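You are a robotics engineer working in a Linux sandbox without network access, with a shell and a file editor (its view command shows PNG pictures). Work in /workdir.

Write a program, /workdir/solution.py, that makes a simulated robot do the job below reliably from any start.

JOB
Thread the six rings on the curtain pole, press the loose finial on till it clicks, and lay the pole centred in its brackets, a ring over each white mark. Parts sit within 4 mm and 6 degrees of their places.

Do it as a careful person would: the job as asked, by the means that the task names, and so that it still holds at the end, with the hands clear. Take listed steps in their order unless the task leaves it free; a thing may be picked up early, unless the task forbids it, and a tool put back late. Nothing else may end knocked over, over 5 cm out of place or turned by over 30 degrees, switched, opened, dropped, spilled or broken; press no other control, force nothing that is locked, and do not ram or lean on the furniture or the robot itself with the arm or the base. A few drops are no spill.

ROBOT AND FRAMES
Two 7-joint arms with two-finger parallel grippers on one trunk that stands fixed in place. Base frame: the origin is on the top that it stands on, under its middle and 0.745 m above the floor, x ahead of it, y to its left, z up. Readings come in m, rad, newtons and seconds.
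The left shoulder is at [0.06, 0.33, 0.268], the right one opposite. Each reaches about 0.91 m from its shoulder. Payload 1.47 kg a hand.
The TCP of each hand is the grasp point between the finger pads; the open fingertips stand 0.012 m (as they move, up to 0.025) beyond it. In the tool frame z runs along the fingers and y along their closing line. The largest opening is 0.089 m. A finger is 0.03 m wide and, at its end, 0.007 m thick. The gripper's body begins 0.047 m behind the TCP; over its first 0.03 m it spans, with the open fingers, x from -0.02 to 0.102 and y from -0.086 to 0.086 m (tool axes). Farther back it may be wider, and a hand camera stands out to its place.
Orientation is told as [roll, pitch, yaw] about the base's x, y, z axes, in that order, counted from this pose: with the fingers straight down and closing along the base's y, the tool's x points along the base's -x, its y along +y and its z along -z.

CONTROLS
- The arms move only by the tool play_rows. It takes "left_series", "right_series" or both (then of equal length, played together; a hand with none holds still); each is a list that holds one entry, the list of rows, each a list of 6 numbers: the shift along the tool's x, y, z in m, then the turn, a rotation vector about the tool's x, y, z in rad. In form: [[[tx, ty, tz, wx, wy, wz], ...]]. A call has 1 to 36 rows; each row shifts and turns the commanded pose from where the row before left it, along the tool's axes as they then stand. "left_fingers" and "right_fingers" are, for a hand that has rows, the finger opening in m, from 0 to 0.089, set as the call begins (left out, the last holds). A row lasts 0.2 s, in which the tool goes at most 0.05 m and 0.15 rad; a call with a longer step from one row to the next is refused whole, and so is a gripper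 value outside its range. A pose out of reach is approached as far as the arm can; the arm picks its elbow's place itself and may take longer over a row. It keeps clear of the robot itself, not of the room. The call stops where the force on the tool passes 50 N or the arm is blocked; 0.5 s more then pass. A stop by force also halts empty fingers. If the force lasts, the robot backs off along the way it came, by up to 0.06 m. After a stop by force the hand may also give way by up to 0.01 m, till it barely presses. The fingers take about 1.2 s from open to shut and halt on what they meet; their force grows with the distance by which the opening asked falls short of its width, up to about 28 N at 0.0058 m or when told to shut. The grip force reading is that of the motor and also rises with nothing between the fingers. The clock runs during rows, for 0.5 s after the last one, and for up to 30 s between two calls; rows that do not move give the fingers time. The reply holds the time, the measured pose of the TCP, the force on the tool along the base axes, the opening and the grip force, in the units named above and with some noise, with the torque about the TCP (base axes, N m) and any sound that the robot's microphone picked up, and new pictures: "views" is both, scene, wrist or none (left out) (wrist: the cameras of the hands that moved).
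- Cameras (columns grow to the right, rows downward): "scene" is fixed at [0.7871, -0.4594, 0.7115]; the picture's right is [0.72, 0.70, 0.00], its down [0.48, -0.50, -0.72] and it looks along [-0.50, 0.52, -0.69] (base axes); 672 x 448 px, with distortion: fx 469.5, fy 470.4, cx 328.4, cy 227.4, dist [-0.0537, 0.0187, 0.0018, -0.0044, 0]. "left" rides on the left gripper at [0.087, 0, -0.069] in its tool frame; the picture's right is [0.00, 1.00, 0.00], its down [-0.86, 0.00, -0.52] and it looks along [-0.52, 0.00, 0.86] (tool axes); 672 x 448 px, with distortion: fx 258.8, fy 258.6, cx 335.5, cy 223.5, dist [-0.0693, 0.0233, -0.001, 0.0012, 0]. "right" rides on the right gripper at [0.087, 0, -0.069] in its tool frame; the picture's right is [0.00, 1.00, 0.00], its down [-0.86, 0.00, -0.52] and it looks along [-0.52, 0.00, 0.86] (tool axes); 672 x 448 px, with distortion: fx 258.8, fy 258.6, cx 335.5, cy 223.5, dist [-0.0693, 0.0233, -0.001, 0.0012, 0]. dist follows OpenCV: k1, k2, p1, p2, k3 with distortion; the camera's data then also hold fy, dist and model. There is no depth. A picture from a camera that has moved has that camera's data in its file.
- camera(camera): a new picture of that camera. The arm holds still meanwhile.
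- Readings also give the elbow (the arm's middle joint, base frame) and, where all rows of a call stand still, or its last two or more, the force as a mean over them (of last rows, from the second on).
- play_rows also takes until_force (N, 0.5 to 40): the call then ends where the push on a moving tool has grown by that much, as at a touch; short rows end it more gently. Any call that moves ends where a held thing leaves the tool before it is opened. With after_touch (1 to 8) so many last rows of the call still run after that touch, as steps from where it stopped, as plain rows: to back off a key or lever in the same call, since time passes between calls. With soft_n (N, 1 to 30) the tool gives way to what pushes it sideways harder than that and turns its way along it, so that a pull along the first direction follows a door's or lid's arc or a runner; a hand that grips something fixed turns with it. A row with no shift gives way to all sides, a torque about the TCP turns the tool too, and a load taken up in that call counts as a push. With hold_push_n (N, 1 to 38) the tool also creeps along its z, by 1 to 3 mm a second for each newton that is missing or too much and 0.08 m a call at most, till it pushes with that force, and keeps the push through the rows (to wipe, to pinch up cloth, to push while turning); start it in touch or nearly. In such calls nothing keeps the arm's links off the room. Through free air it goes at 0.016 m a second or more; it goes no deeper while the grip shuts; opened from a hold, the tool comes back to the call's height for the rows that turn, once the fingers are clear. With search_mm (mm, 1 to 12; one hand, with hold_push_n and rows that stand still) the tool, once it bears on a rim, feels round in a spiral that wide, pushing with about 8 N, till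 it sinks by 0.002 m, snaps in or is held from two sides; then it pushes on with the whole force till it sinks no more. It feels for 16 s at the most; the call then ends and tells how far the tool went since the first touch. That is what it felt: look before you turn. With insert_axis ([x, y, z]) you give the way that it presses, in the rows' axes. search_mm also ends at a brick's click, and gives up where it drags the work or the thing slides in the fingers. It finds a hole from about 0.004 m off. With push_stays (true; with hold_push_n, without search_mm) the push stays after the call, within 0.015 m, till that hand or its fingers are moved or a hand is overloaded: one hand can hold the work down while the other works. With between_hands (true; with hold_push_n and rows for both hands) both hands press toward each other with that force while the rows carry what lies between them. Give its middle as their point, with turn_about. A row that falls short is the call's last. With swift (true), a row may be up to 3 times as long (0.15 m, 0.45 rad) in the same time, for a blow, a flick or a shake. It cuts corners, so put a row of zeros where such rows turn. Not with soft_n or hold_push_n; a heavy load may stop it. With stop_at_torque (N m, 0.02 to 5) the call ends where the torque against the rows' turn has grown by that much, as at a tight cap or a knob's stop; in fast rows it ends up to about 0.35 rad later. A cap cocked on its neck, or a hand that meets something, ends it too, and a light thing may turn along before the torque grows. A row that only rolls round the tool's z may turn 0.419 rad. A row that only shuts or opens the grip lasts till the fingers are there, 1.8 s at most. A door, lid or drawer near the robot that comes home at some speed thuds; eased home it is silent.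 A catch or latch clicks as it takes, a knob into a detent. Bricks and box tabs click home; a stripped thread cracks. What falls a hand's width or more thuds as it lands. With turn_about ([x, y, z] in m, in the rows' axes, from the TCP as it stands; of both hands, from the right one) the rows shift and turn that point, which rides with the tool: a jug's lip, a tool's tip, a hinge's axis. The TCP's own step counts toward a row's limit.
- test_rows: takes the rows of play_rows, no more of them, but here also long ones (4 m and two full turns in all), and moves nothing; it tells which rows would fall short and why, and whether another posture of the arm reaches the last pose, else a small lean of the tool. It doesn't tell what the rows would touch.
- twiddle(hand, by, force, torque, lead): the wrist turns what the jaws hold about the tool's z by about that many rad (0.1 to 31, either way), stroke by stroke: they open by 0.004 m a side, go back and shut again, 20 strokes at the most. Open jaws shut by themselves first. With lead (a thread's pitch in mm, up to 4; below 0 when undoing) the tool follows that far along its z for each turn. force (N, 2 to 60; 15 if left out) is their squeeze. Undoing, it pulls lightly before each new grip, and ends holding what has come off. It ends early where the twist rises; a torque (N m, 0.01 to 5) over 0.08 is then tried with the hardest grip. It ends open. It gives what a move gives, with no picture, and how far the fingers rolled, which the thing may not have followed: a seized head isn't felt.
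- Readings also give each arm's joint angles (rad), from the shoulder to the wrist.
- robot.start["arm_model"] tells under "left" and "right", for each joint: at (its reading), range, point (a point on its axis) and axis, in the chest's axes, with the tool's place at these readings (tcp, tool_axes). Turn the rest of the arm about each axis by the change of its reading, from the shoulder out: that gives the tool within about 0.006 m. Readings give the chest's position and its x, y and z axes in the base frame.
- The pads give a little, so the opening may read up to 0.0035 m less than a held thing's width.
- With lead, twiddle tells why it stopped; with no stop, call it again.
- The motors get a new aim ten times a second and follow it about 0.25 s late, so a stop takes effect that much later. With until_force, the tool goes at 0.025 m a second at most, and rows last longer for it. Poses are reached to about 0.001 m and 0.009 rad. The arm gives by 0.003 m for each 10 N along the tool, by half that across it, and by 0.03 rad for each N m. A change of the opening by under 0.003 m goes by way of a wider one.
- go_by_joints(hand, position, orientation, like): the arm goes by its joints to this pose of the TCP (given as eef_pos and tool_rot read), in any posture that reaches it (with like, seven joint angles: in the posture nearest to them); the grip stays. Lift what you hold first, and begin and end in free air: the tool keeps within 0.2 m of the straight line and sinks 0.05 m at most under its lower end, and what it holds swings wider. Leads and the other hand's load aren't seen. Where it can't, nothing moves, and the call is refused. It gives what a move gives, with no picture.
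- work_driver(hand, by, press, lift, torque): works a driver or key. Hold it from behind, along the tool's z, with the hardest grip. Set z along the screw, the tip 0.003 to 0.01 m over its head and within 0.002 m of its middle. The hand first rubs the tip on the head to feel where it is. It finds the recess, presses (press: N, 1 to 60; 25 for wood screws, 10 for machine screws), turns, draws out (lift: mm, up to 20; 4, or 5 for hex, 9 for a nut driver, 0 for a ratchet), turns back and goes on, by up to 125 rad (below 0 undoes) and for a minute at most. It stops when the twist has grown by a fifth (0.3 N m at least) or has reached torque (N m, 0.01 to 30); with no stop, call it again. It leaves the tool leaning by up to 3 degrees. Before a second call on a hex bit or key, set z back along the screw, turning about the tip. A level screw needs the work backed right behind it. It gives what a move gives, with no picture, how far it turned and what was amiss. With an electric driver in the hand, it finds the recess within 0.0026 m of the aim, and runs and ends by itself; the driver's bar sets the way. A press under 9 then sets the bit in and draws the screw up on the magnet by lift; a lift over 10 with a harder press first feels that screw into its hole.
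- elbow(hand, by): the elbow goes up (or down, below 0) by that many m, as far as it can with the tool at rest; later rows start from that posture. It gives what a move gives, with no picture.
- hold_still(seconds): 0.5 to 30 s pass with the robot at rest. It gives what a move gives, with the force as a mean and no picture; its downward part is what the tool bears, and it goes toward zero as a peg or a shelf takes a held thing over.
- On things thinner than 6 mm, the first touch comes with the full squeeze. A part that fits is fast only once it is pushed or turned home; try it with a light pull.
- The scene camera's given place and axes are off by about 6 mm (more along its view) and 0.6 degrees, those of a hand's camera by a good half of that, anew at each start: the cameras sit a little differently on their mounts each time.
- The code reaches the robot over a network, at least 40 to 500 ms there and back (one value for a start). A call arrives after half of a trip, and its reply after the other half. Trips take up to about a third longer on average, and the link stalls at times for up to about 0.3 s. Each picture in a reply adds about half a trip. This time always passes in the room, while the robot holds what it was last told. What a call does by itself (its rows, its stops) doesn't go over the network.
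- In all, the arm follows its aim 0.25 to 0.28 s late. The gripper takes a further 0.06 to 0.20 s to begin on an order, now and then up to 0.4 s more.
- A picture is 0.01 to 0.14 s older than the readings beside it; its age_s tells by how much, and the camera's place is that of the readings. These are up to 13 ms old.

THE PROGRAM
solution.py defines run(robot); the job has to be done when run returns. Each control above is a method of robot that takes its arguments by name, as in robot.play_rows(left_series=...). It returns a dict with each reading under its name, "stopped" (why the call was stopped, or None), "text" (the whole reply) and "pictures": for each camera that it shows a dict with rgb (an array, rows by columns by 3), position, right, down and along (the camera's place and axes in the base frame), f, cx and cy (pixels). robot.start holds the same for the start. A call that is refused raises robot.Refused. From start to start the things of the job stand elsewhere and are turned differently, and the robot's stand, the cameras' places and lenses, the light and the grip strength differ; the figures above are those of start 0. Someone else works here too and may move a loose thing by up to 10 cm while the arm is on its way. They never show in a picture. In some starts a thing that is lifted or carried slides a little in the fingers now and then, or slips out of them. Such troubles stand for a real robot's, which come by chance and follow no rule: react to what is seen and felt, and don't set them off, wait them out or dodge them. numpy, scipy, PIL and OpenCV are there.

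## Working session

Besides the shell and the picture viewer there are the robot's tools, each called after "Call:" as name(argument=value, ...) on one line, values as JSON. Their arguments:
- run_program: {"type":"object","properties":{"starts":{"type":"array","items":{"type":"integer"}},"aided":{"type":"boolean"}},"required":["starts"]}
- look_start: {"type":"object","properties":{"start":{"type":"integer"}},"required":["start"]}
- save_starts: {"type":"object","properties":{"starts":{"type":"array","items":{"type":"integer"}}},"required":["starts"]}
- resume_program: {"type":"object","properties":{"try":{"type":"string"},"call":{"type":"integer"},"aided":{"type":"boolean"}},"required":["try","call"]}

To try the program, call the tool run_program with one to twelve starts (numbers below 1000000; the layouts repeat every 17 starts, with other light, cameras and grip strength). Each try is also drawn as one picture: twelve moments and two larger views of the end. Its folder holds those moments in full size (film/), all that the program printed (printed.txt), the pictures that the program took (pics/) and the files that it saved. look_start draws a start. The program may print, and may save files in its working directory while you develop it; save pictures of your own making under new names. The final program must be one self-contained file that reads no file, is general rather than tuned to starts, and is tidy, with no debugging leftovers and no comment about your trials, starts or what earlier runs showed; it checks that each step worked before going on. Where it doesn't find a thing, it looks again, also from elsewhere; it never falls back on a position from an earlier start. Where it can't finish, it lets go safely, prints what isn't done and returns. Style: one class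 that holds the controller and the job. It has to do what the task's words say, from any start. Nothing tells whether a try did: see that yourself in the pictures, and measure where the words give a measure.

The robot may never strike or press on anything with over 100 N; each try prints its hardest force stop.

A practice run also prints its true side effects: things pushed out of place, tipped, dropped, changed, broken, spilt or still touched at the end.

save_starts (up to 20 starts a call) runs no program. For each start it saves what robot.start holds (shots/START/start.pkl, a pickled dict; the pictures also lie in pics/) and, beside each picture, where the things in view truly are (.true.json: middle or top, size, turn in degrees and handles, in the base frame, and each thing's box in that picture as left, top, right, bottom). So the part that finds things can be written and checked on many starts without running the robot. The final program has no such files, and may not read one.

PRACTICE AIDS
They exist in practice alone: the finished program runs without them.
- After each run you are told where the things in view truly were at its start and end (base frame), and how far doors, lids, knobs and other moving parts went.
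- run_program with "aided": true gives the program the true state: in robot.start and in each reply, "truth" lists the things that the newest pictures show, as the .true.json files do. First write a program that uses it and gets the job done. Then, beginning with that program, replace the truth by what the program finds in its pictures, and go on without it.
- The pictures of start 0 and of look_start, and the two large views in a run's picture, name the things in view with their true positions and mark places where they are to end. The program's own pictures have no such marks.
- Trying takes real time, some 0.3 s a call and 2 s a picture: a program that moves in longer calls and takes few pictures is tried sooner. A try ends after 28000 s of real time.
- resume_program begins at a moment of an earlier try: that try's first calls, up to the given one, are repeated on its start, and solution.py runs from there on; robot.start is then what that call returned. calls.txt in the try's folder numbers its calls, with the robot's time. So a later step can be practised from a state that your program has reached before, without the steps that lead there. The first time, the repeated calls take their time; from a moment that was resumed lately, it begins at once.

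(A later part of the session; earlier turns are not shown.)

Call:
run_program(starts=[7,3,10,0], aided=true)

```text
start 7: the program ran to its end; ended at 471 s after 310 calls; force stops 0; side effects: cp pole is still touched; picture: runs/019_start7/film.png
truly, at the start (base frame, m): curtain pole middle [0.481, -0.109, 0.037], turned 180.0 degrees; curtain ring middle [0.5, 0.24, 0.034], turned 0.0 degrees; curtain ring middle [0.458, 0.24, 0.034], turned 0.0 degrees; curtain ring middle [0.416, 0.24, 0.034], turned 0.0 degrees; curtain ring middle [0.374, 0.24, 0.034], turned 0.0 degrees; curtain ring middle [0.332, 0.24, 0.034], turned 0.0 degrees; curtain ring middle [0.29, 0.24, 0.034], turned 0.0 degrees; loose finial middle [0.392, -0.375, 0.037], turned -173.0 degrees; curtain batten middle [0.345, -0.09, 0.049], turned 90.0 degrees; blue work board middle [0.395, -0.09, 0.018], turned 90.0 degrees
truly, at the end (base frame, m): curtain pole middle [0.345, -0.103, 0.136], turned 180.0 degrees; curtain ring middle [0.344, -0.123, 0.132], turned -90.0 degrees; curtain ring middle [0.344, -0.081, 0.132], turned -90.0 degrees; curtain ring middle [0.344, -0.039, 0.132], turned -90.0 degrees; curtain ring middle [0.344, 0.003, 0.133], turned -90.0 degrees; curtain ring middle [0.345, 0.045, 0.133], turned -90.0 degrees; curtain ring middle [0.343, 0.087, 0.133], turned -88.0 degrees; loose finial middle [0.345, 0.136, 0.136], turned 0.0 degrees; curtain batten middle [0.345, -0.09, 0.049], turned 90.0 degrees; blue work board middle [0.395, -0.09, 0.018], turned 90.0 degrees
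ct [345.  -89.9   2.3] shift -8.8 err [0.2 0.2 0.2] tilt 90.1/90 yaw 90.4/-180.0
    y [-48.4  -6.1  35.8  77.8 119.6 163. ] skew [2.3 1.5 1.4 1.4 3.3 1.7] roll [-179. -180.  177. -177.  179.  179.] sc [72, 73, 70, 74, 68, 69] [85, 43, 54, 60, 38, 59]
    T [-48.1  -6.1  35.9  77.9 119.9 162.9] yaw [-90.0, -90.0, -90.0, -90.0, -90.0, -88.0] tilt [180, 180, 180, 180, 180, 180]
[209 325s] round ('left', np.float64(-0.07699999999999997), 0) 0.39
[216 333s]  held pole tip moved [-0.5 -0.9  0.5] err [ 0.1 -0.9  0.7] tilt 89.6/90 yaw 90.1/178.0 0.58
[223 345s]    touch left [ 0.6 -0.9  1.8] [-0.6, -0.9, -1.3] [-0.15, -0.01, -0.03]
[226 351s] laid [ 0.6  7.1 75.9]
[234 358s] inspect [345.  -89.9   2.1] shift 6.6 err [-0.8 -0.3 -0.2] tilt 90.1/90 yaw 90.3/-180.0
    y [-32.4  10.   51.3  93.5 136.  178.8] skew [1.8 1.6 1.6 1.7 1.5 2.9] roll [-178.  178.  179. -180.  179.  179.] sc [73, 70, 73, 68, 68, 66] [68, 44, 70, 55, 18, 59]
    T [-32.1   9.9  51.9  93.9 135.9 177.9] yaw [-90.0, -90.0, -90.0, -90.0, -90.0, -88.0] tilt [180, 180, 180, 180, 180, 180]
[242 373s] round ('left', np.float64(-0.07499999999999997), 0) 0.40
[249 380s]  held pole tip moved [-1.  -0.8  2.1] err [-0.6  0.1  1.1] tilt 89.9/90 yaw 90.0/180.0 0.61
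[256 392s]    touch left [ 0.2 -0.6  3.4] [0.4, -0.1, -1.8] [-0.17, 0.0, 0.04]
[259 398s] laid [ 0.2 -9.6 77.1]
[267 405s] inspect [345.2 -89.8   2.9] shift -10.9 err [0.2 0.3 0.3] tilt 90.1/90 yaw 90.4/-180.0
    y [-50.2  -7.8  33.9  76.  117.9 160.9] skew [2.2 1.3 1.4 1.6 2.8 2.5] roll [-179. -180.  179.  179.  179.  179.] sc [71, 69, 70, 79, 69, 70] [80, 48, 65, 62, 45, 62]
    T [-50.2  -8.2  33.8  75.8 117.8 160.8] yaw [-90.0, -90.0, -90.0, -90.0, -90.0, -88.0] tilt [180, 180, 180, 180, 180, 180]
[269 412s]    off left [-3.9 -1.1 -1.5] [1.091, 0.414, -0.033, 1.627, 0.017, 1.103, -0.515]
[275 420s] round ('left', np.float64(-0.07699999999999997), 0) 0.42
[282 427s]  held pole tip moved [-0.8 -0.4 -0.2] err [-0.5  0.2  0.4] tilt 90.2/90 yaw 90.0/-179.0 0.62
[292 445s] laid [-0.7  7.4 75.4]
[300 452s] inspect [344.9 -89.7   2.9] shift 6.7 err [ 0. -0.  0.] tilt 90.1/90 yaw 90.2/180.0
    y [-32.4  10.3  51.5  94.  135.9 178.3] skew [1.4 1.4 2.1 2.6 1.8 3.5] roll [-179.  179.  178. -177.  179.  179.] sc [75, 76, 74, 69, 69, 67] [62, 52, 60, 45, 19, 60]
    T [-32.3   9.7  51.7  93.7 135.7 177.7] yaw [-90.0, -90.0, -90.0, -90.0, -90.0, -88.0] tilt [180, 180, 180, 180, 180, 180]
[308 467s] round ('left', np.float64(-0.07499999999999997), 0) 0.44

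start 3: the program ran to its end; ended at 713 s after 418 calls; force stops 0; side effects: none; picture: runs/019_start3/film.png
truly, at the start (base frame, m): curtain pole middle [0.481, -0.159, 0.037], turned 180.0 degrees; curtain ring middle [0.5, 0.19, 0.034], turned 0.0 degrees; curtain ring middle [0.458, 0.19, 0.034], turned 0.0 degrees; curtain ring middle [0.416, 0.19, 0.034], turned 0.0 degrees; curtain ring middle [0.374, 0.19, 0.034], turned 0.0 degrees; curtain ring middle [0.332, 0.19, 0.034], turned 0.0 degrees; curtain ring middle [0.29, 0.19, 0.034], turned 0.0 degrees; loose finial middle [0.284, -0.431, 0.037], turned -26.0 degrees; curtain batten middle [0.345, -0.14, 0.049], turned 90.0 degrees; blue work board middle [0.395, -0.14, 0.018], turned 90.0 degrees
truly, at the end (base frame, m): curtain pole middle [0.343, -0.157, 0.075], turned -180.0 degrees; curtain ring middle [0.342, -0.316, 0.064], turned -90.0 degrees; curtain ring middle [0.343, -0.23, 0.064], turned -89.0 degrees; curtain ring middle [0.344, -0.17, 0.064], turned -89.0 degrees; curtain ring middle [0.343, -0.11, 0.064], turned -90.0 degrees; curtain ring middle [0.343, -0.051, 0.064], turned -90.0 degrees; curtain ring middle [0.344, 0.035, 0.064], turned -90.0 degrees; loose finial middle [0.343, 0.081, 0.075], turned 180.0 degrees
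p moved [-1.8 -0.3 -1.4] err [-0.9 -0.  -1. ] tilt 90.1/90 yaw 90.0/180.0 0.57
[198 357s] laid [-0.4 -1.4 75.4]
[199 359s]    off right [-3.9 -1.7  2.4] [0.01, -0.082, 0.105, 2.279, 0.061, 1.428, 0.091]
[206 366s] inspect [ 344.5 -140.2    1.4] shift -1.3 err [ 0.  -0.5 -0.1] tilt 90.0/90 yaw 90.0/180.0
    y [-170.5    3.1   45.    87.5  129.8  172.5] skew [1.4 0.4 0.4 0.4 1.  1.5] roll [ 176. -180. -180. -179.  179.  161.] sc [62, 72, 69, 63, 71, 65] [102, 137, 143, 97, 87, 116]
    T [-169.8    3.2   45.2   87.2  130.2  172.2] yaw [-91.0, -90.0, -90.0, -90.0, -90.0, -90.0] tilt [176, 180, 180, 180, 178, 161]
[213 379s] round ('right', np.float64(-0.03299999999999993), 0) 0.49
[263 472s] inspect [ 344.7 -140.2   -0.7] shift 1.6 err [-0.  -0.5 -0.2] tilt 90.0/90 yaw 89.9/180.0
    y [-167.8    6.    48.1   89.8  132.6  175.5] skew [1.4 0.5 0.4 0.8 0.1 1. ] roll [ -2.   0.   0.   0.   0. -19.] sc [70, 80, 69, 64, 76, 66] [23, 56, 50, 48, 6, 55]
    T [-166.8    6.2   48.2   90.2  133.2  175.2] yaw [-90.0, -90.0, -90.0, -90.0, -90.0, -90.0] tilt [5, 0, 0, 0, 2, 23]
[267 480s]    touch right [-0.9  0.4 28.1] [0.6, -0.7, 0.3] [-0.01, 0.04, 0.02]
[315 556s]    touch right [-0.9  0.1 28.2] [0.5, -1.0, 1.3] [0.01, 0.04, -0.01]
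[339 590s] inspect [ 344.5 -140.1   -0.2] shift 1.6 err [ 0.1 -0.5  0.2] tilt 90.0/90 yaw 89.9/180.0
    y [-167.7  -89.6  -29.2   29.7  132.5  174.2] skew [1.7 0.4 1.7 1.5 0.1 1.7] roll [ 0. -1.  0.  0.  0.  0.] sc [70, 64, 78, 79, 74, 65] [11, 66, 50, 52, 3, 16]
    T [-166.9  -89.9  -28.9   30.1  133.1  174.1] yaw [-90.0, -90.0, -91.0, -90.0, -90.0, -89.0] tilt [5, 0, 0, 0, 2, 0]
[357 620s]    touch right [-1.6  0.2 28. ] [0.1, -0.8, 1.1] [-0.01, 0.03, 0.02]
[367 633s] inspect [ 344.3 -140.2   -0.8] shift 1.7 err [-0.2 -0.6  0. ] tilt 90.0/90 yaw 89.9/180.0
    y [-175.9  -89.7  -29.3   29.8  132.9  174.2] skew [1.3 0.3 1.4 1.2 1.  1.1] roll [ -1.  -1.  38.  -1.  -1. -11.] sc [67, 65, 75, 79, 76, 69] [14, 58, 51, 42, 3, 25]
    T [-174.8  -89.8  -28.8   30.2  133.2  174.2] yaw [-90.0, -90.0, -91.0, -90.0, -90.0, -89.0] tilt [0, 0, 0, 0, 2, 0]
[417 709s] inspect [ 343.8 -140.2    0.5] shift 1.6 err [ 0.1 -0.7 -0.2] tilt 90.0/90 yaw 90.0/-180.0
    y [-176.   -89.7  -30.6   29.8   89.7  175.8] skew [1.5 0.5 0.6 1.3 1.4 1.9] roll [  0.  -1. -24.   0.   1.   0.] sc [69, 64, 78, 79, 65, 65] [16, 69, 67, 54, 55, 17]
    T [-175.8  -89.8  -29.8   30.2   89.2  175.2] yaw [-90.0, -89.0, -89.0, -90.0, -90.0, -90.0] tilt [1, 0, 30, 0, 0, 3]
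Done.

start 10: the program ran to its end; ended at 823 s after 452 calls; force stops 0; side effects: none; picture: runs/019_start10/film.png
truly, at the start (base frame, m): curtain pole middle [0.481, -0.159, 0.037], turned 180.0 degrees; curtain ring middle [0.5, 0.19, 0.034], turned 0.0 degrees; curtain ring middle [0.458, 0.19, 0.034], turned 0.0 degrees; curtain ring middle [0.416, 0.19, 0.034], turned 0.0 degrees; curtain ring middle [0.374, 0.19, 0.034], turned 0.0 degrees; curtain ring middle [0.332, 0.19, 0.034], turned 0.0 degrees; curtain ring middle [0.29, 0.19, 0.034], turned 0.0 degrees; loose finial middle [0.401, -0.561, 0.015], turned 13.0 degrees; curtain batten middle [0.345, -0.14, 0.049], turned 90.0 degrees; blue work board middle [0.395, -0.14, 0.018], turned 90.0 degrees
truly, at the end (base frame, m): curtain pole middle [0.345, -0.16, 0.075], turned 0.0 degrees; curtain ring middle [0.344, -0.315, 0.064], turned -90.0 degrees; curtain ring middle [0.343, -0.23, 0.064], turned -90.0 degrees; curtain ring middle [0.345, -0.171, 0.064], turned -89.0 degrees; curtain ring middle [0.343, -0.11, 0.064], turned -90.0 degrees; curtain ring middle [0.344, -0.05, 0.064], turned -89.0 degrees; curtain ring middle [0.346, 0.034, 0.064], turned -89.0 degrees; loose finial middle [0.344, 0.079, 0.075], turned 0.0 degrees
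id [ 0.3 -0.2 77.7]
[192 372s] inspect [ 344.7 -140.     2. ] shift 0.5 err [ 0.  -0.5  0.2] tilt 90.0/90 yaw 90.1/180.0
    y [-168.3    4.1   45.7   87.6  129.9  172.9] skew [0.4 1.4 1.2 2.  2.6 1.8] roll [-180.  179.  178. -176. -177. -179.] sc [69, 72, 69, 62, 65, 63] [98, 127, 117, 62, 45, 76]
    T [-168.    4.   46.   88.  130.  172.] yaw [-90.0, -90.0, -90.0, -90.0, -92.0, -89.0] tilt [180, 180, 180, 180, 180, 180]
[199 386s] round ('right', np.float64(-0.03299999999999993), 0) 0.51
[249 484s] inspect [ 343.9 -140.     3.3] shift 2.5 err [-0.  -0.5  0.1] tilt 90.0/90 yaw 90.2/0.0
    y [-165.9    5.8   48.1   90.3  133.3  175.4] skew [0.7 0.8 1.  1.4 1.1 2.1] roll [ 0.  1.  0.  0.  0. 30.] sc [69, 80, 71, 64, 75, 66] [22, 54, 51, 46, 8, 27]
    T [-166.    6.   48.   91.  134.  175.] yaw [-90.0, -90.0, -90.0, -90.0, -91.0, -90.0] tilt [0, 0, 0, 0, 7, 5]
[256 498s] round ('right', np.float64(-0.03299999999999993), 0) 0.50
[273 524s] inspect [ 344.1 -140.     3.4] shift 0.1 err [-0.5  0.1  0.3] tilt 90.0/90 yaw 90.2/0.0
    y [-168.9    3.2   45.5   87.5  131.1  172.5] skew [0.8 0.2 0.4 1.8 0.6 0.4] roll [28. -6. -7. -6. -6.  6.] sc [66, 78, 72, 64, 76, 65] [25, 52, 36, 76, 5, 28]
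    T [-168.    3.   46.   88.  131.  172.] yaw [-90.0, -90.0, -90.0, -90.0, -91.0, -90.0] tilt [6, 6, 6, 5, 6, 4]
[365 678s] inspect [ 344.1 -139.9    3.5] shift -1.3 err [-0.5 -0.2  0.1] tilt 90.0/90 yaw 90.2/0.0
    y [-176.7  -91.8  -30.6   29.7   89.9  175.7] skew [3.  0.4 1.9 1.2 0.7 1.6] roll [-26.  -3.  -3.  -2.  11.   3.] sc [68, 68, 79, 77, 63, 67] [36, 52, 31, 39, 56, 23]
    T [-176.1  -92.1  -31.1   29.9   89.9  174.9] yaw [-90.0, -90.0, -89.0, -90.0, -89.0, -90.0] tilt [30, 2, 0, 2, 10, 0]
[415 758s] inspect [ 344.1 -140.1    3.2] shift -1.1 err [-0.4 -0.1  0.2] tilt 90.0/90 yaw 90.2/0.0
    y [-174.6  -90.1  -30.7   29.5   89.3  175.5] skew [0.8 0.8 1.7 2.  1.5 1. ] roll [-7. -2. -2. -1.  0. 28.] sc [69, 66, 79, 78, 64, 68] [25, 63, 31, 21, 63, 27]
    T [-173.9  -89.9  -30.9   30.1   90.1  175.1] yaw [-91.0, -90.0, -89.0, -90.0, -89.0, -90.0] tilt [6, 2, 0, 2, 0, 0]
[451 818s] inspect [ 344.2 -139.9    3.3] shift -1.3 err [-0.4 -0.2  0.1] tilt 90.0/90 yaw 90.2/0.0
    y [-175.3  -89.8  -31.1   29.8   89.3  173.7] skew [0.8 0.5 1.1 1.1 1.3 0.5] roll [ -1.  -3.  -1.  -1.  -1. -25.] sc [69, 67, 79, 79, 64, 68] [16, 68, 37, 44, 51, 59]
    T [-175.1  -90.1  -31.1   29.9   89.9  173.9] yaw [-90.0, -90.0, -89.0, -90.0, -89.0, -89.0] tilt [0, 2, 0, 2, 0, 30]
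Done.

start 0: the program ran to its end; ended at 224 s after 128 calls; force stops 0; side effects: cp pole is still touched; picture: runs/019_start0/film.png
truly, at the start (base frame, m): curtain pole middle [0.431, -0.109, 0.037], turned 180.0 degrees; curtain ring middle [0.45, 0.24, 0.034], turned 0.0 degrees; curtain ring middle [0.408, 0.24, 0.034], turned 0.0 degrees; curtain ring middle [0.366, 0.24, 0.034], turned 0.0 degrees; curtain ring middle [0.324, 0.24, 0.034], turned 0.0 degrees; curtain ring middle [0.282, 0.24, 0.034], turned 0.0 degrees; curtain ring middle [0.24, 0.24, 0.034], turned 0.0 degrees; loose finial middle [0.21, -0.149, 0.037], turned 146.0 degrees; blue work board middle [0.345, -0.09, 0.018], turned 90.0 degrees; curtain batten middle [0.295, -0.09, 0.049], turned 90.0 degrees
truly, at the end (base frame, m): curtain pole middle [0.702, 0.242, 0.03], turned -94.0 degrees; curtain ring middle [0.45, 0.24, 0.034], turned 0.0 degrees; curtain ring middle [0.408, 0.24, 0.034], turned 0.0 degrees; curtain ring middle [0.366, 0.24, 0.034], turned 0.0 degrees; curtain ring middle [0.324, 0.24, 0.034], turned 0.0 degrees; curtain ring middle [0.282, 0.24, 0.034], turned 0.0 degrees; curtain ring middle [0.24, 0.24, 0.034], turned 0.0 degrees; loose finial middle [0.21, -0.149, 0.037], turned 146.0 degrees; blue work board middle [0.345, -0.09, 0.018], turned 90.0 degrees; curtain batten middle [0.295, -0.09, 0.049], turned 90.0 degrees
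58, 1.213, -0.723]
[22 46s] survey [295.1 -90.    1.4] {'left': array([ 0.1,  2.7, -4.8, -6.7, -1.5, -3.3]), 'right': array([-3.5, -0.3, -2.4,  3.8,  0.4,  1.6])} {'right': array([-19.5,  -2.7], dtype=float32), 'left': array([-20.3,  -3.3], dtype=float32)}
[24 49s]    off left [ 2.1 -3.7  0.2] [0.559, -0.592, -0.12, 2.501, -0.07, 1.23, 0.482]
[29 56s] rack [ 49.6 329.9  30.5] [-1000.    -1.     0.] [91.9 72.9 86.3 78.6 59.3 70.1]
[34 63s]    off left [-4.8 -1.6 -1.2] [0.754, 0.058, 0.22, 1.941, -0.016, 1.143, 0.976]
[35 63s] pole [136.2  -0.8  36.9] err [ 0.4 -0.9 -0.2] tilt 89.9/90 yaw 90.1/180.0 0.73 0.90
[42 75s] round ('left', -0.07, 30) 0.76
[47 91s]    off right [ 3.4  1.6 -2.1] [-0.346, 0.37, 1.089, 2.135, 0.236, 0.482, 2.039]
[49 91s]  held pole tip moved [-1.2 -1.3  1.3] err [ 0.9 -1.2  1.2] tilt 89.7/90 yaw 180.0/-91.0 0.74
[55 97s]  held pole tip moved [0.6 0.4 0. ] err [ 0.4 -0.4  0.8] tilt 89.8/90 yaw 179.9/-90.0 0.71
[59 102s]    touch left [108.5  -0.2  -1.5] [0.2, 0.0, -1.4] [-0.01, -0.06, 0.0]
Setback: the pole met a ring.
[65 109s]  held pole tip moved [-0.6 -0.3  0.7] err [ 0.6 -0.6  1.1] tilt 89.8/90 yaw 180.0/-90.0 0.75
[71 115s]  held pole tip moved [ 0.6  0.3 -0. ] err [ 1.3 -0.6  0.7] tilt 89.6/90 yaw -179.6/-91.0 0.71
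[77 124s]  held pole tip moved [-0.4  0.2  0.8] err [ 0.8 -0.6  0.6] tilt 89.7/90 yaw 179.8/-92.0 0.68
[81 134s]    touch left [25.3  0.5 -2.2] [0.1, -0.2, -1.1] [0.01, -0.02, -0.01]
[83 146s]    off left [-0.5 -1.8  3.9] [0.391, 0.789, -0.255, 1.717, 0.379, 0.141, -0.106]
Setback: the pole met a ring.
[88 151s]  held pole tip moved [-0.3  0.1  3.1] err [ 0.4 -0.8  0.7] tilt 89.4/90 yaw -179.6/-92.0 0.75
[94 157s]  held pole tip moved [ 0.3 -0.5 -0.1] err [ 0.3 -0.7  1. ] tilt 89.6/90 yaw 179.9/-92.0 0.73
[100 166s]  held pole tip moved [ 0.5  0.4 -0.2] err [ 0.9 -0.4  1. ] tilt 90.3/90 yaw 179.9/-89.0 0.69
[104 177s]    touch left [8.  0.1 0.6] [-6.9, 0.6, 6.8] [-0.09, 0.26, -0.07]
[106 189s]    off left [ 4.2  1.1 -4.6] [0.363, 0.813, -0.229, 1.705, 0.34, 0.115, -0.082]
Setback: the pole met a ring.
[111 194s]  held pole tip moved [-0.7 -0.6  2.9] err [ 0.6 -0.8  0.6] tilt 89.5/90 yaw -179.7/-92.0 0.74
[117 200s]  held pole tip moved [ 0.6 -0.  -0.1] err [ 1.  -0.9  1.1] tilt 89.9/90 yaw 179.9/-90.0 0.71
[123 210s]  held pole tip moved [ 0.   0.8 -1.2] err [ 0.8 -0.5  0.8] tilt 90.0/90 yaw 179.7/-91.0 0.69
[127 217s]    touch left [108.2   0.3  -0.9] [0.0, -0.9, -0.5] [0.01, 0.1, 0.02]
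Setback: the pole met a ring.
```

```bash
cd /workdir && echo ---7 && cut -c1-200 runs/019_start7/printed.txt | grep -v " off " | head -50; echo ---3; cut -c1-200 runs/019_start3/printed.txt | grep -v " off "| head -40; echo ---10; cut -c1-200 runs/019_start10/printed.txt | grep -v " off "| head -36
```

```text
---7
[22 42s] survey [344.9 -89.9   4. ] {'left': array([  0.7,   0.5, -10.8,  -3. ,   1.8,   5.6]), 'right': array([-2.1,  3.4, -8.7, -3.6, 10. , -2.1])} {'right': array([-14.9,  -3.9], dtype=float32), 'l
[29 52s] rack [ 49.3 329.8  30.5] [-1000.     -4.4     0. ] [93.9 73.3 86.2 72.8 69.8 69.2]
[35 58s] pole [135.7  -0.   36.6] err [-0.4  0.1 -0.4] tilt 89.9/90 yaw 90.2/180.0 0.69 0.89
[42 69s] round ('left', -0.07, 30) 0.76
[49 83s]  held pole tip moved [-1.6 -1.3  2. ] err [-0.2 -0.9  1.7] tilt 89.9/90 yaw -179.3/-89.0 0.72
[55 89s]  held pole tip moved [0.5 0.1 0.3] err [ 0.7 -0.4  1.9] tilt 90.3/91 yaw -179.7/-87.0 0.71
[61 98s]  held pole tip moved [-0.3  0.2 -0.2] err [-0.6 -0.6  1.4] tilt 89.9/90 yaw -179.8/-90.0 0.69
[67 108s]  held pole tip moved [-0.1  0.  -0.5] err [-0.3 -0.3  0.6] tilt 90.0/90 yaw -179.8/-90.0 0.73
[67 108s] threaded [-38.4   3.6  45.6  87.6 129.6 171.6] [59.5 56.4 62.3 65.5 52.2 45. ] [2.1 2.1 2.1 2.1 2.2 2.2]
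[73 115s] finial [  46.6 -284.8   48.6] err [-0.6  0.3  0.6] tilt 0.0/0 0.80 0.71
[81 127s] took finial 0.89
[91 144s]  held finial moved [-0.   0.2  0.3] [ 1.6 -0.   0.1] err [-0.5  0.1  0.7] tilt 90.1/89 0.72
[91 144s]  held pole tip moved [-1.2  0.7 -0.9] err [-0.7  0.1  0.2] tilt 90.0/90 yaw -90.0/0.0 0.26
   >> [95] heard: snap
[95 154s]    touch right [ 0.8 -1.9 -0.9] [-1.3, 0.1, -0.1] [0.06, 0.0, 0.08]
[95 154s]   depth 17.1 True [-1.3, 0.1, -0.1]
[104 173s]  held pole tip moved [-1.6  0.1  0. ] err [-0.7  0.   0.9] tilt 90.0/90 yaw 90.2/180.0 0.65
[111 185s]    touch left [ 0.3 -0.4  2.2] [-0.3, 0.1, -1.6] [-0.12, -0.01, 0.14]
[114 191s] laid [ 0.5 -8.4 76.1]
[122 198s] inspect [345.  -89.8   2.3] shift -9.2 err [0.5 0.1 0.3] tilt 90.1/90 yaw 90.2/180.0
    y [-49.1  -6.5  35.5  77.6 119.3 162.8] skew [2.5 1.2 1.2 1.2 3.6 1.1] roll [-179. -180.  178. -178.  177.  178.] sc [73, 71, 67, 76, 68, 67] [79, 43, 57, 45, 30, 51]
    T [-48.2  -6.2  35.8  77.8 119.8 161.8] yaw [-90.0, -90.0, -90.0, -90.0, -90.0, -88.0] tilt [180, 180, 180, 180, 180, 180]
[130 213s] round ('left', np.float64(-0.07699999999999997), 0) 0.40
[137 220s]  held pole tip moved [-0.1  0.1 -0.2] err [0.1 0.2 0.5] tilt 90.0/90 yaw 90.2/180.0 0.60
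[144 231s]    touch left [-0.3 -0.4 11.5] [0.5, 1.0, -3.2] [-0.14, -0.03, -0.02]
Setback: the pole came down on something.
[150 238s]  held pole tip moved [-0.2 -0.   0.4] err [-0.2  0.2  0.8] tilt 90.2/90 yaw 90.6/-179.0 0.58
[157 250s]    touch left [0.5 0.3 2.1] [0.7, -0.5, -1.5] [-0.15, 0.02, -0.01]
[160 256s] laid [ 0.4  8.3 76. ]
[168 263s] inspect [345.  -89.9   1.1] shift 8.7 err [-0.2  0.7  0. ] tilt 90.2/90 yaw 90.4/-180.0
    y [-29.9  11.5  53.1  95.5 137.8 180. ] skew [1.7 1.  1.6 1.5 0.6 4. ] roll [-179. -179.  177. -178. -174. -180.] sc [75, 70, 70, 65, 68, 67] [65, 38, 58, 58, 24, 71]
    T [-31.1  10.9  53.9  94.9 137.9 179.9] yaw [-90.0, -90.0, -90.0, -90.0, -90.0, -88.0] tilt [180, 180, 180, 180, 180, 180]
[176 278s] round ('left', np.float64(-0.07499999999999997), 0) 0.39
[183 285s]  held pole tip moved [-0.  -0.3  1. ] err [-0.4  0.1  0.6] tilt 90.0/90 yaw 90.0/180.0 0.61
[190 297s]    touch left [ 0.5 -0.   1.9] [-0.7, 0.1, -1.9] [-0.17, 0.02, -0.03]
[193 303s] laid [ 0.4 -8.  76.4]
[201 311s] inspect [345.  -89.9   2.3] shift -8.8 err [0.2 0.2 0.2] tilt 90.1/90 yaw 90.4/-180.0
    y [-48.4  -6.1  35.8  77.8 119.6 163. ] skew [2.3 1.5 1.4 1.4 3.3 1.7] roll [-179. -180.  177. -177.  179.  179.] sc [72, 73, 70, 74, 68, 69] [85, 43, 54, 60, 38, 59]
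    T [-48.1  -6.1  35.9  77.9 119.9 162.9] yaw [-90.0, -90.0, -90.0, -90.0, -90.0, -88.0] tilt [180, 180, 180, 180, 180, 180]
[209 325s] round ('left', np.float64(-0.07699999999999997), 0) 0.39
[216 333s]  held pole tip moved [-0.5 -0.9  0.5] err [ 0.1 -0.9  0.7] tilt 89.6/90 yaw 90.1/178.0 0.58
[223 345s]    touch left [ 0.6 -0.9  1.8] [-0.6, -0.9, -1.3] [-0.15, -0.01, -0.03]
[226 351s] laid [ 0.6  7.1 75.9]
[234 358s] inspect [345.  -89.9   2.1] shift 6.6 err [-0.8 -0.3 -0.2] tilt 90.1/90 yaw 90.3/-180.0
    y [-32.4  10.   51.3  93.5 136.  178.8] skew [1.8 1.6 1.6 1.7 1.5 2.9] roll [-178.  178.  179. -180.  179.  179.] sc [73, 70, 73, 68, 68, 66] [68, 44, 70, 55, 18, 59]
    T [-32.1   9.9  51.9  93.9 135.9 177.9] yaw [-90.0, -90.0, -90.0, -90.0, -90.0, -88.0] tilt [180, 180, 180, 180, 180, 180]
[242 373s] round ('left', np.float64(-0.07499999999999997), 0) 0.40
[249 380s]  held pole tip moved [-1.  -0.8  2.1] err [-0.6  0.1  1.1] tilt 89.9/90 yaw 90.0/180.0 0.61
[256 392s]    touch left [ 0.2 -0.6  3.4] [0.4, -0.1, -1.8] [-0.17, 0.0, 0.04]
[259 398s] laid [ 0.2 -9.6 77.1]
---3
[22 47s] survey [ 344.7 -140.1    0.5] {'left': array([0.6, 1.1, 2.7, 4. , 1.3, 4.9]), 'right': array([-0.8,  6.9,  3.6, -9. ,  2.3,  3.9])} {'right': array([-16.2,  -3. ], dtype=float32), 'left': arr
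[29 58s] rack [ 49.3 330.1  30.5] [-1000.     -0.7     0. ] [91.1 72.3 85.7 88.8 59.3 75.8]
[35 65s] pole [135.8  -0.5  37.3] err [-0.5 -0.6  0.3] tilt 90.0/90 yaw 90.1/180.0 0.68 0.90
[42 78s] round ('left', -0.07, 30) 0.86
[49 94s]  held pole tip moved [-1.   0.3  0.2] err [ 0.6  0.6 -0.2] tilt 89.8/90 yaw -179.9/-90.0 0.78
[55 101s]  held pole tip moved [0.5 0.2 0.7] err [0.5 0.6 0.3] tilt 90.2/90 yaw -179.7/-88.0 0.76
[61 113s]  held pole tip moved [-0.1  0.2 -0.6] err [ 0.7  0.3 -0. ] tilt 89.9/90 yaw 180.0/-91.0 0.76
[67 124s]  held pole tip moved [-0.2 -0.2  0.8] err [0.7 0.5 0.5] tilt 90.0/90 yaw -180.0/-91.0 0.74
[67 124s] threaded [-36.2   5.8  47.8  89.8 131.8 173.8] [66.2 57.1 79.1 69.  53.3 50.2] [3.4 3.4 3.4 3.3 3.3 3.3]
[73 134s] finial [ -60.9 -291.    48.4] err [-0.2 -0.1  0.4] tilt 0.0/0 0.83 0.70
[81 149s] took finial 0.90
[91 168s]  held finial moved [-0.3  0.1  0.3] [ 3.2 -0.1  1.3] err [ 0.2 -0.3  0.4] tilt 91.6/90 0.63
[91 168s]  held pole tip moved [-0.6  0.2 -1.4] err [-0.6  1.   0.3] tilt 90.5/90 yaw -90.1/2.0 0.27
[95 176s]    touch right [  0.4 -20.7  -1.6] [-0.1, -1.5, -1.3] [0.01, 0.0, 0.01]
[95 176s]   depth -1.4 False [-0.1, -1.5, -1.3]
[95 176s]   depth -1.4 False [-0.1, -1.5, -1.3]
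[95 176s]   depth -1.4 False [-0.1, -1.5, -1.3]
[100 187s]    touch right [ 2.6 -3.7 -0.5] [-1.1, 0.2, -0.2] [0.0, 0.0, 0.0]
[100 187s]   depth 15.9 False [-1.1, 0.2, -0.2]
   >> [101] heard: snap
[101 190s]   depth 16.9 True [-0.2, -6.7, -0.9]
[110 213s]  held pole tip moved [-2.5  0.3  0.2] err [-1.7 -0.7  0.7] tilt 89.6/90 yaw 89.9/178.0 0.66
[114 221s]    touch left [-0.1 -0.9  2.7] [0.6, -0.7, -1.8] [-0.15, 0.01, 0.02]
Setback: the pole came down on something.
[120 228s]  held pole tip moved [ 0.3  0.2 -0.9] err [-1. -0. -0.] tilt 90.2/90 yaw 91.9/-177.0 0.66
[127 241s]    touch left [ 0.6 -0.2  8.9] [0.9, 0.4, -2.4] [-0.11, -0.03, 0.11]
Setback: the pole came down on something.
[133 249s]  held pole tip moved [-0.5  0.1 -2.2] err [-1.  -0.2 -0.3] tilt 90.5/91 yaw 90.3/-176.0 0.66
[143 270s] laid [ 0.4 31.5 74.9]
[151 279s] inspect [ 344.9 -140.1    0.6] shift 30.8 err [-0.4 -0.2 -0.1] tilt 90.0/90 yaw 90.1/-180.0
    y [ -6.7  35.3  77.4 119.2 162.  205.2] skew [1.3 1.  0.7 2.  0.7 2.7] roll [ 179.  179. -180. -180.  179.  162.] sc [76, 64, 70, 71, 68, 73] [118, 134, 128, 82, 87, 109]
    T [ -5.9  36.1  78.1 120.1 162.1 205.1] yaw [-90.0, -90.0, -90.0, -89.0, -90.0, -90.0] tilt [180, 180, 180, 180, 178, 162]
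[173 312s] inspect [ 344.9 -140.1    0.4] shift 30.7 err [-0.3 -0.4 -0.1] tilt 89.9/90 yaw 90.1/-180.0
    y [-137.7   35.2   77.5  119.7  162.5  205.3] skew [0.5 1.6 0.9 1.4 1.4 1.3] roll [-180. -180. -180. -180.  179.  162.] sc [73, 67, 70, 73, 69, 76] [40, 162, 135, 90, 104, 130]
    T [-136.9   36.1   78.1  120.1  162.1  205.1] yaw [-91.0, -90.0, -90.0, -89.0, -90.0, -90.0] tilt [178, 180, 180, 180, 178, 162]
[181 328s] round ('left', np.float64(-0.03299999999999993), 0) 0.50
[188 337s]  held pole tip moved [-1.8 -0.3 -1.4] err [-0.9 -0.  -1. ] tilt 90.1/90 yaw 90.0/180.0 0.57
[198 357s] laid [-0.4 -1.4 75.4]
[206 366s] inspect [ 344.5 -140.2    1.4] shift -1.3 err [ 0.  -0.5 -0.1] tilt 90.0/90 yaw 90.0/180.0
    y [-170.5    3.1   45.    87.5  129.8  172.5] skew [1.4 0.4 0.4 0.4 1.  1.5] roll [ 176. -180. -180. -179.  179.  161.] sc [62, 72, 69, 63, 71, 65] [102, 137, 143, 97, 87, 116]
---10
[22 51s] survey [ 344.9 -139.8    1.8] {'left': array([-0.2, -5.5, -4.6, -2.8, -0.8,  3.3]), 'right': array([ 3.2,  1.5,  0.2,  2.4,  7.1, -2. ])} {'right': array([-17.5,  -2.7], dtype=float32), 'left
[29 63s] rack [ 49.8 330.4  30.5] [-1000.      0.3     0. ] [96.6 73.3 82.6 83.3 62.6 65.7]
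[35 71s] pole [136.1  -0.7  36.8] err [ 0.1 -0.5 -0.2] tilt 90.1/90 yaw 90.1/180.0 0.74 0.91
[42 85s] round ('left', -0.07, 30) 0.83
[49 102s]  held pole tip moved [  0.7  -0.6 -33.8] err [-0.1  0.3  0.9] tilt 96.6/97 yaw -179.6/-60.0 0.75
[55 109s]  held pole tip moved [ 0.1 -0.5 -1. ] err [1.  0.6 1.7] tilt 89.7/90 yaw 179.9/-92.0 0.76
[61 120s]  held pole tip moved [ 0.   0.2 -0.6] err [0.7 0.6 0.5] tilt 90.0/90 yaw 179.8/-91.0 0.73
[67 132s]  held pole tip moved [-0.2 -0.  -0.7] err [-0.1  0.6 -0.4] tilt 90.2/90 yaw 179.8/-91.0 0.77
[67 132s] threaded [-37.8   4.2  46.2  88.2 130.2 172.2] [66.2 60.4 76.3 63.9 50.1 48.8] [1.8 1.7 1.6 1.6 1.6 1.6]
[73 143s] finial [  55.7 -432.7   15.9] err [-0.2 -0.7 -0.9] tilt 80.7/82 0.89 0.76
[81 160s] took finial 0.79
Setback: the right hand lost what it held.
[88 171s] finial [  65.3 -284.2   26.4] err [-0.6  0.3  0.6] tilt 80.4/82 0.72 0.80
[96 189s] took finial 0.70
[106 212s]  held finial moved [ 0.6 -1.   0.5] [-0.2 -0.1  2.6] err [ 1.2 -1.4  1.1] tilt 93.0/92 0.57
[106 212s]  held pole tip moved [ 0.3 -1.6  1.6] err [ 0.2 -1.5  2.9] tilt 90.6/90 yaw -89.8/0.0 0.68
   >> [110] heard: snap
[110 224s]    touch right [ 1.3 -0.7 -0.2] [-1.6, -0.3, -0.1] [0.12, -0.04, 0.14]
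[110 224s]   depth 18.6 True [-1.6, -0.3, -0.1]
[119 245s]  held pole tip moved [-0.9 -1.7  0.2] err [-1.1 -0.6  0.7] tilt 89.2/89 yaw 90.3/177.0 0.68
[126 260s]    touch left [-0.4  0.   2.4] [0.5, 1.2, -2.6] [-0.15, -0.03, -0.06]
[129 268s] laid [-0.4 32.  76.5]
[137 278s] inspect [ 345.  -140.1    2.2] shift 31.8 err [ 0.1 -0.3  0.3] tilt 89.9/90 yaw 90.1/180.0
    y [ -6.9  35.1  77.1 119.4 161.6 204.6] skew [0.8 0.9 1.2 0.9 2.  1.9] roll [ 179.  179.  179.  179. -180. -178.] sc [74, 65, 70, 72, 67, 69] [116, 130, 121, 78, 85, 66]
    T [ -6.9  35.1  78.1 120.1 162.1 204.1] yaw [-90.0, -90.0, -90.0, -90.0, -92.0, -90.0] tilt [180, 180, 180, 180, 180, 178]
[159 313s] inspect [ 344.9 -140.1    2.2] shift 31.9 err [ 0.2 -0.2  0.4] tilt 89.9/90 yaw 90.1/180.0
    y [-136.2   35.2   77.4  119.2  161.7  204.4] skew [1.5 1.  0.9 1.7 2.5 2. ] roll [ 175.  179.  179.  178.  179. -178.] sc [73, 66, 71, 73, 67, 72] [33, 116, 96, 53, 79, 67]
    T [-135.9   35.1   78.1  120.1  162.1  204.1] yaw [-90.0, -90.0, -90.0, -90.0, -92.0, -90.0] tilt [180, 180, 180, 180, 180, 178]
[167 330s] round ('left', np.float64(-0.03299999999999993), 0) 0.53
[174 340s]  held pole tip moved [ 0.5 -0.5  1.2] err [-1.  -0.7  0.6] tilt 89.9/90 yaw 89.9/-180.0 0.62
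[181 354s]    touch left [ 0.1 -0.2  3.9] [1.8, -0.5, -2.8] [-0.14, -0.01, -0.24]
[184 361s] laid [ 0.3 -0.2 77.7]
[192 372s] inspect [ 344.7 -140.     2. ] shift 0.5 err [ 0.  -0.5  0.2] tilt 90.0/90 yaw 90.1/180.0
    y [-168.3    4.1   45.7   87.6  129.9  172.9] skew [0.4 1.4 1.2 2.  2.6 1.8] roll [-180.  179.  178. -176. -177. -179.] sc [69, 72, 69, 62, 65, 63] [98, 127, 117, 62, 45, 76]
    T [-168.    4.   46.   88.  130.  172.] yaw [-90.0, -90.0, -90.0, -90.0, -92.0, -89.0] tilt [180, 180, 180, 180, 180, 180]
[199 386s] round ('right', np.float64(-0.03299999999999993), 0) 0.51
```

View /workdir/runs/019_start0/film.png

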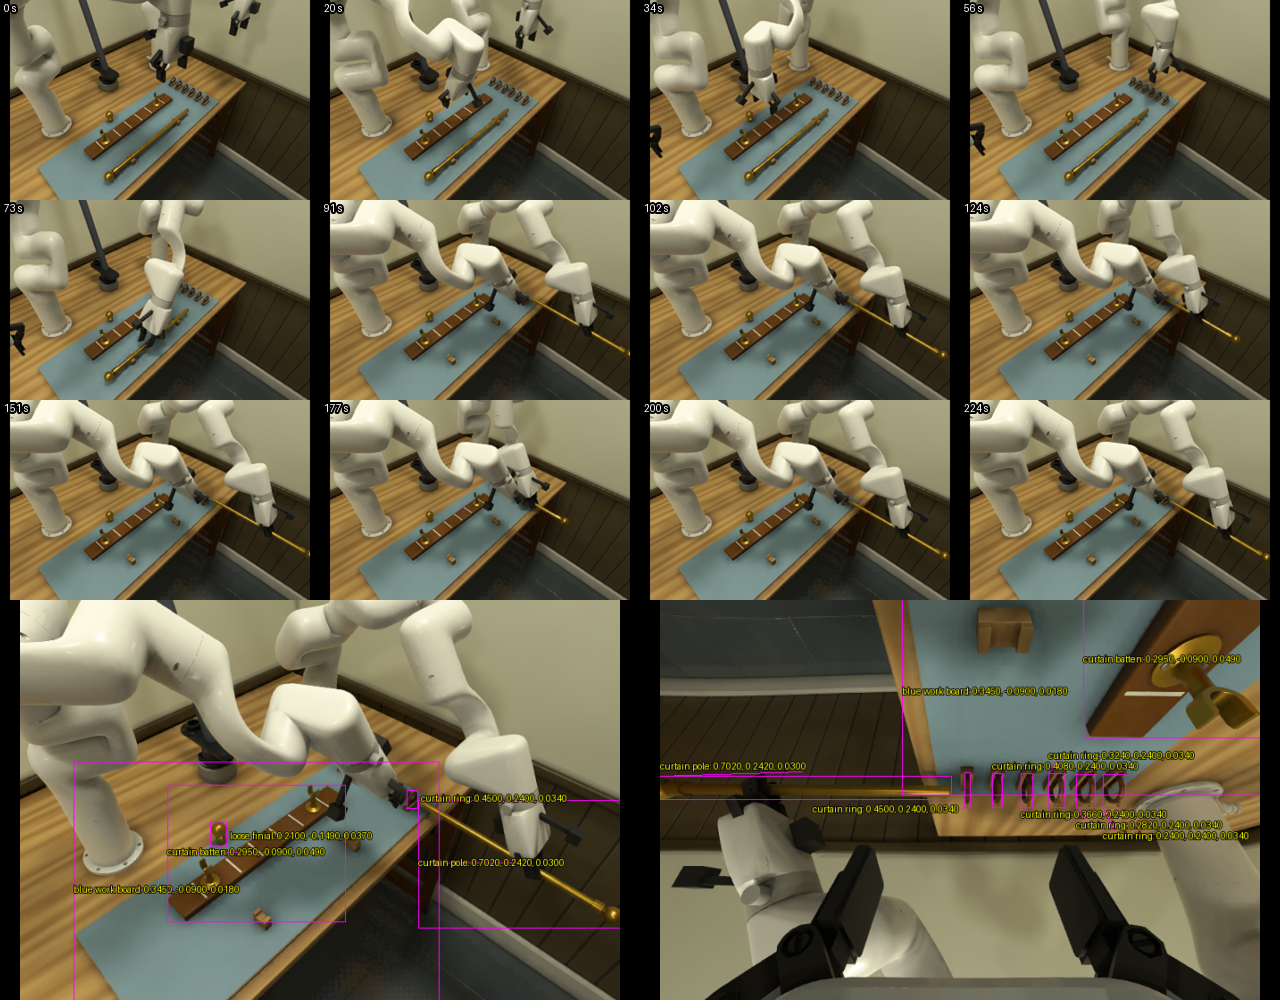

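```bash
cd /workdir && ls runs/019_start0/film; sed -n 98,108p runs/019_start0/calls.txt; ls -la --time-style=full-iso runs/019_start*/printed.txt runs/019_start*/state_000.pkl runs/019_start*/film.png
```

```text
00_0s.png
01_20s.png
02_34s.png
03_56s.png
04_73s.png
05_91s.png
06_102s.png
07_124s.png
08_151s.png
09_177s.png
10_200s.png
11_224s.png
98 166.3 s play_rows
99 166.5 s camera
100 166.8 s camera
101 168.1 s play_rows
102 169.2 s play_rows
103 170.2 s play_rows
104 177.0 s play_rows
105 184.9 s play_rows
106 189.2 s play_rows
107 190.9 s play_rows
108 192.8 s play_rows
-rw-r--r-- 1 agent agent 1497717 1970-01-01 00:00:00.000000000 +0000 runs/019_start0/film.png
-rw-r--r-- 1 agent agent    2573 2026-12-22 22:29:35.763527018 +0000 runs/019_start0/printed.txt
-rw-r--r-- 1 agent agent     177 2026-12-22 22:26:06.366511452 +0000 runs/019_start0/state_000.pkl
-rw-r--r-- 1 agent agent 1379273 1970-01-01 00:00:00.000000000 +0000 runs/019_start10/film.png
-rw-r--r-- 1 agent agent    5603 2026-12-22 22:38:52.182588115 +0000 runs/019_start10/printed.txt
-rw-r--r-- 1 agent agent     177 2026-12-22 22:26:08.701526522 +0000 runs/019_start10/state_000.pkl
-rw-r--r-- 1 agent agent 1442818 1970-01-01 00:00:00.000000000 +0000 runs/019_start3/film.png
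-rw-r--r-- 1 agent agent    6071 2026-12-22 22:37:43.260490384 +0000 runs/019_start3/printed.txt
-rw-r--r-- 1 agent agent     177 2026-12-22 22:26:06.558229968 +0000 runs/019_start3/state_000.pkl
-rw-r--r-- 1 agent agent 1445967 1970-01-01 00:00:00.000000000 +0000 runs/019_start7/film.png
-rw-r--r-- 1 agent agent    5947 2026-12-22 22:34:27.868117317 +0000 runs/019_start7/printed.txt
-rw-r--r-- 1 agent agent     177 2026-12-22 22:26:06.597912237 +0000 runs/019_start7/state_000.pkl
```

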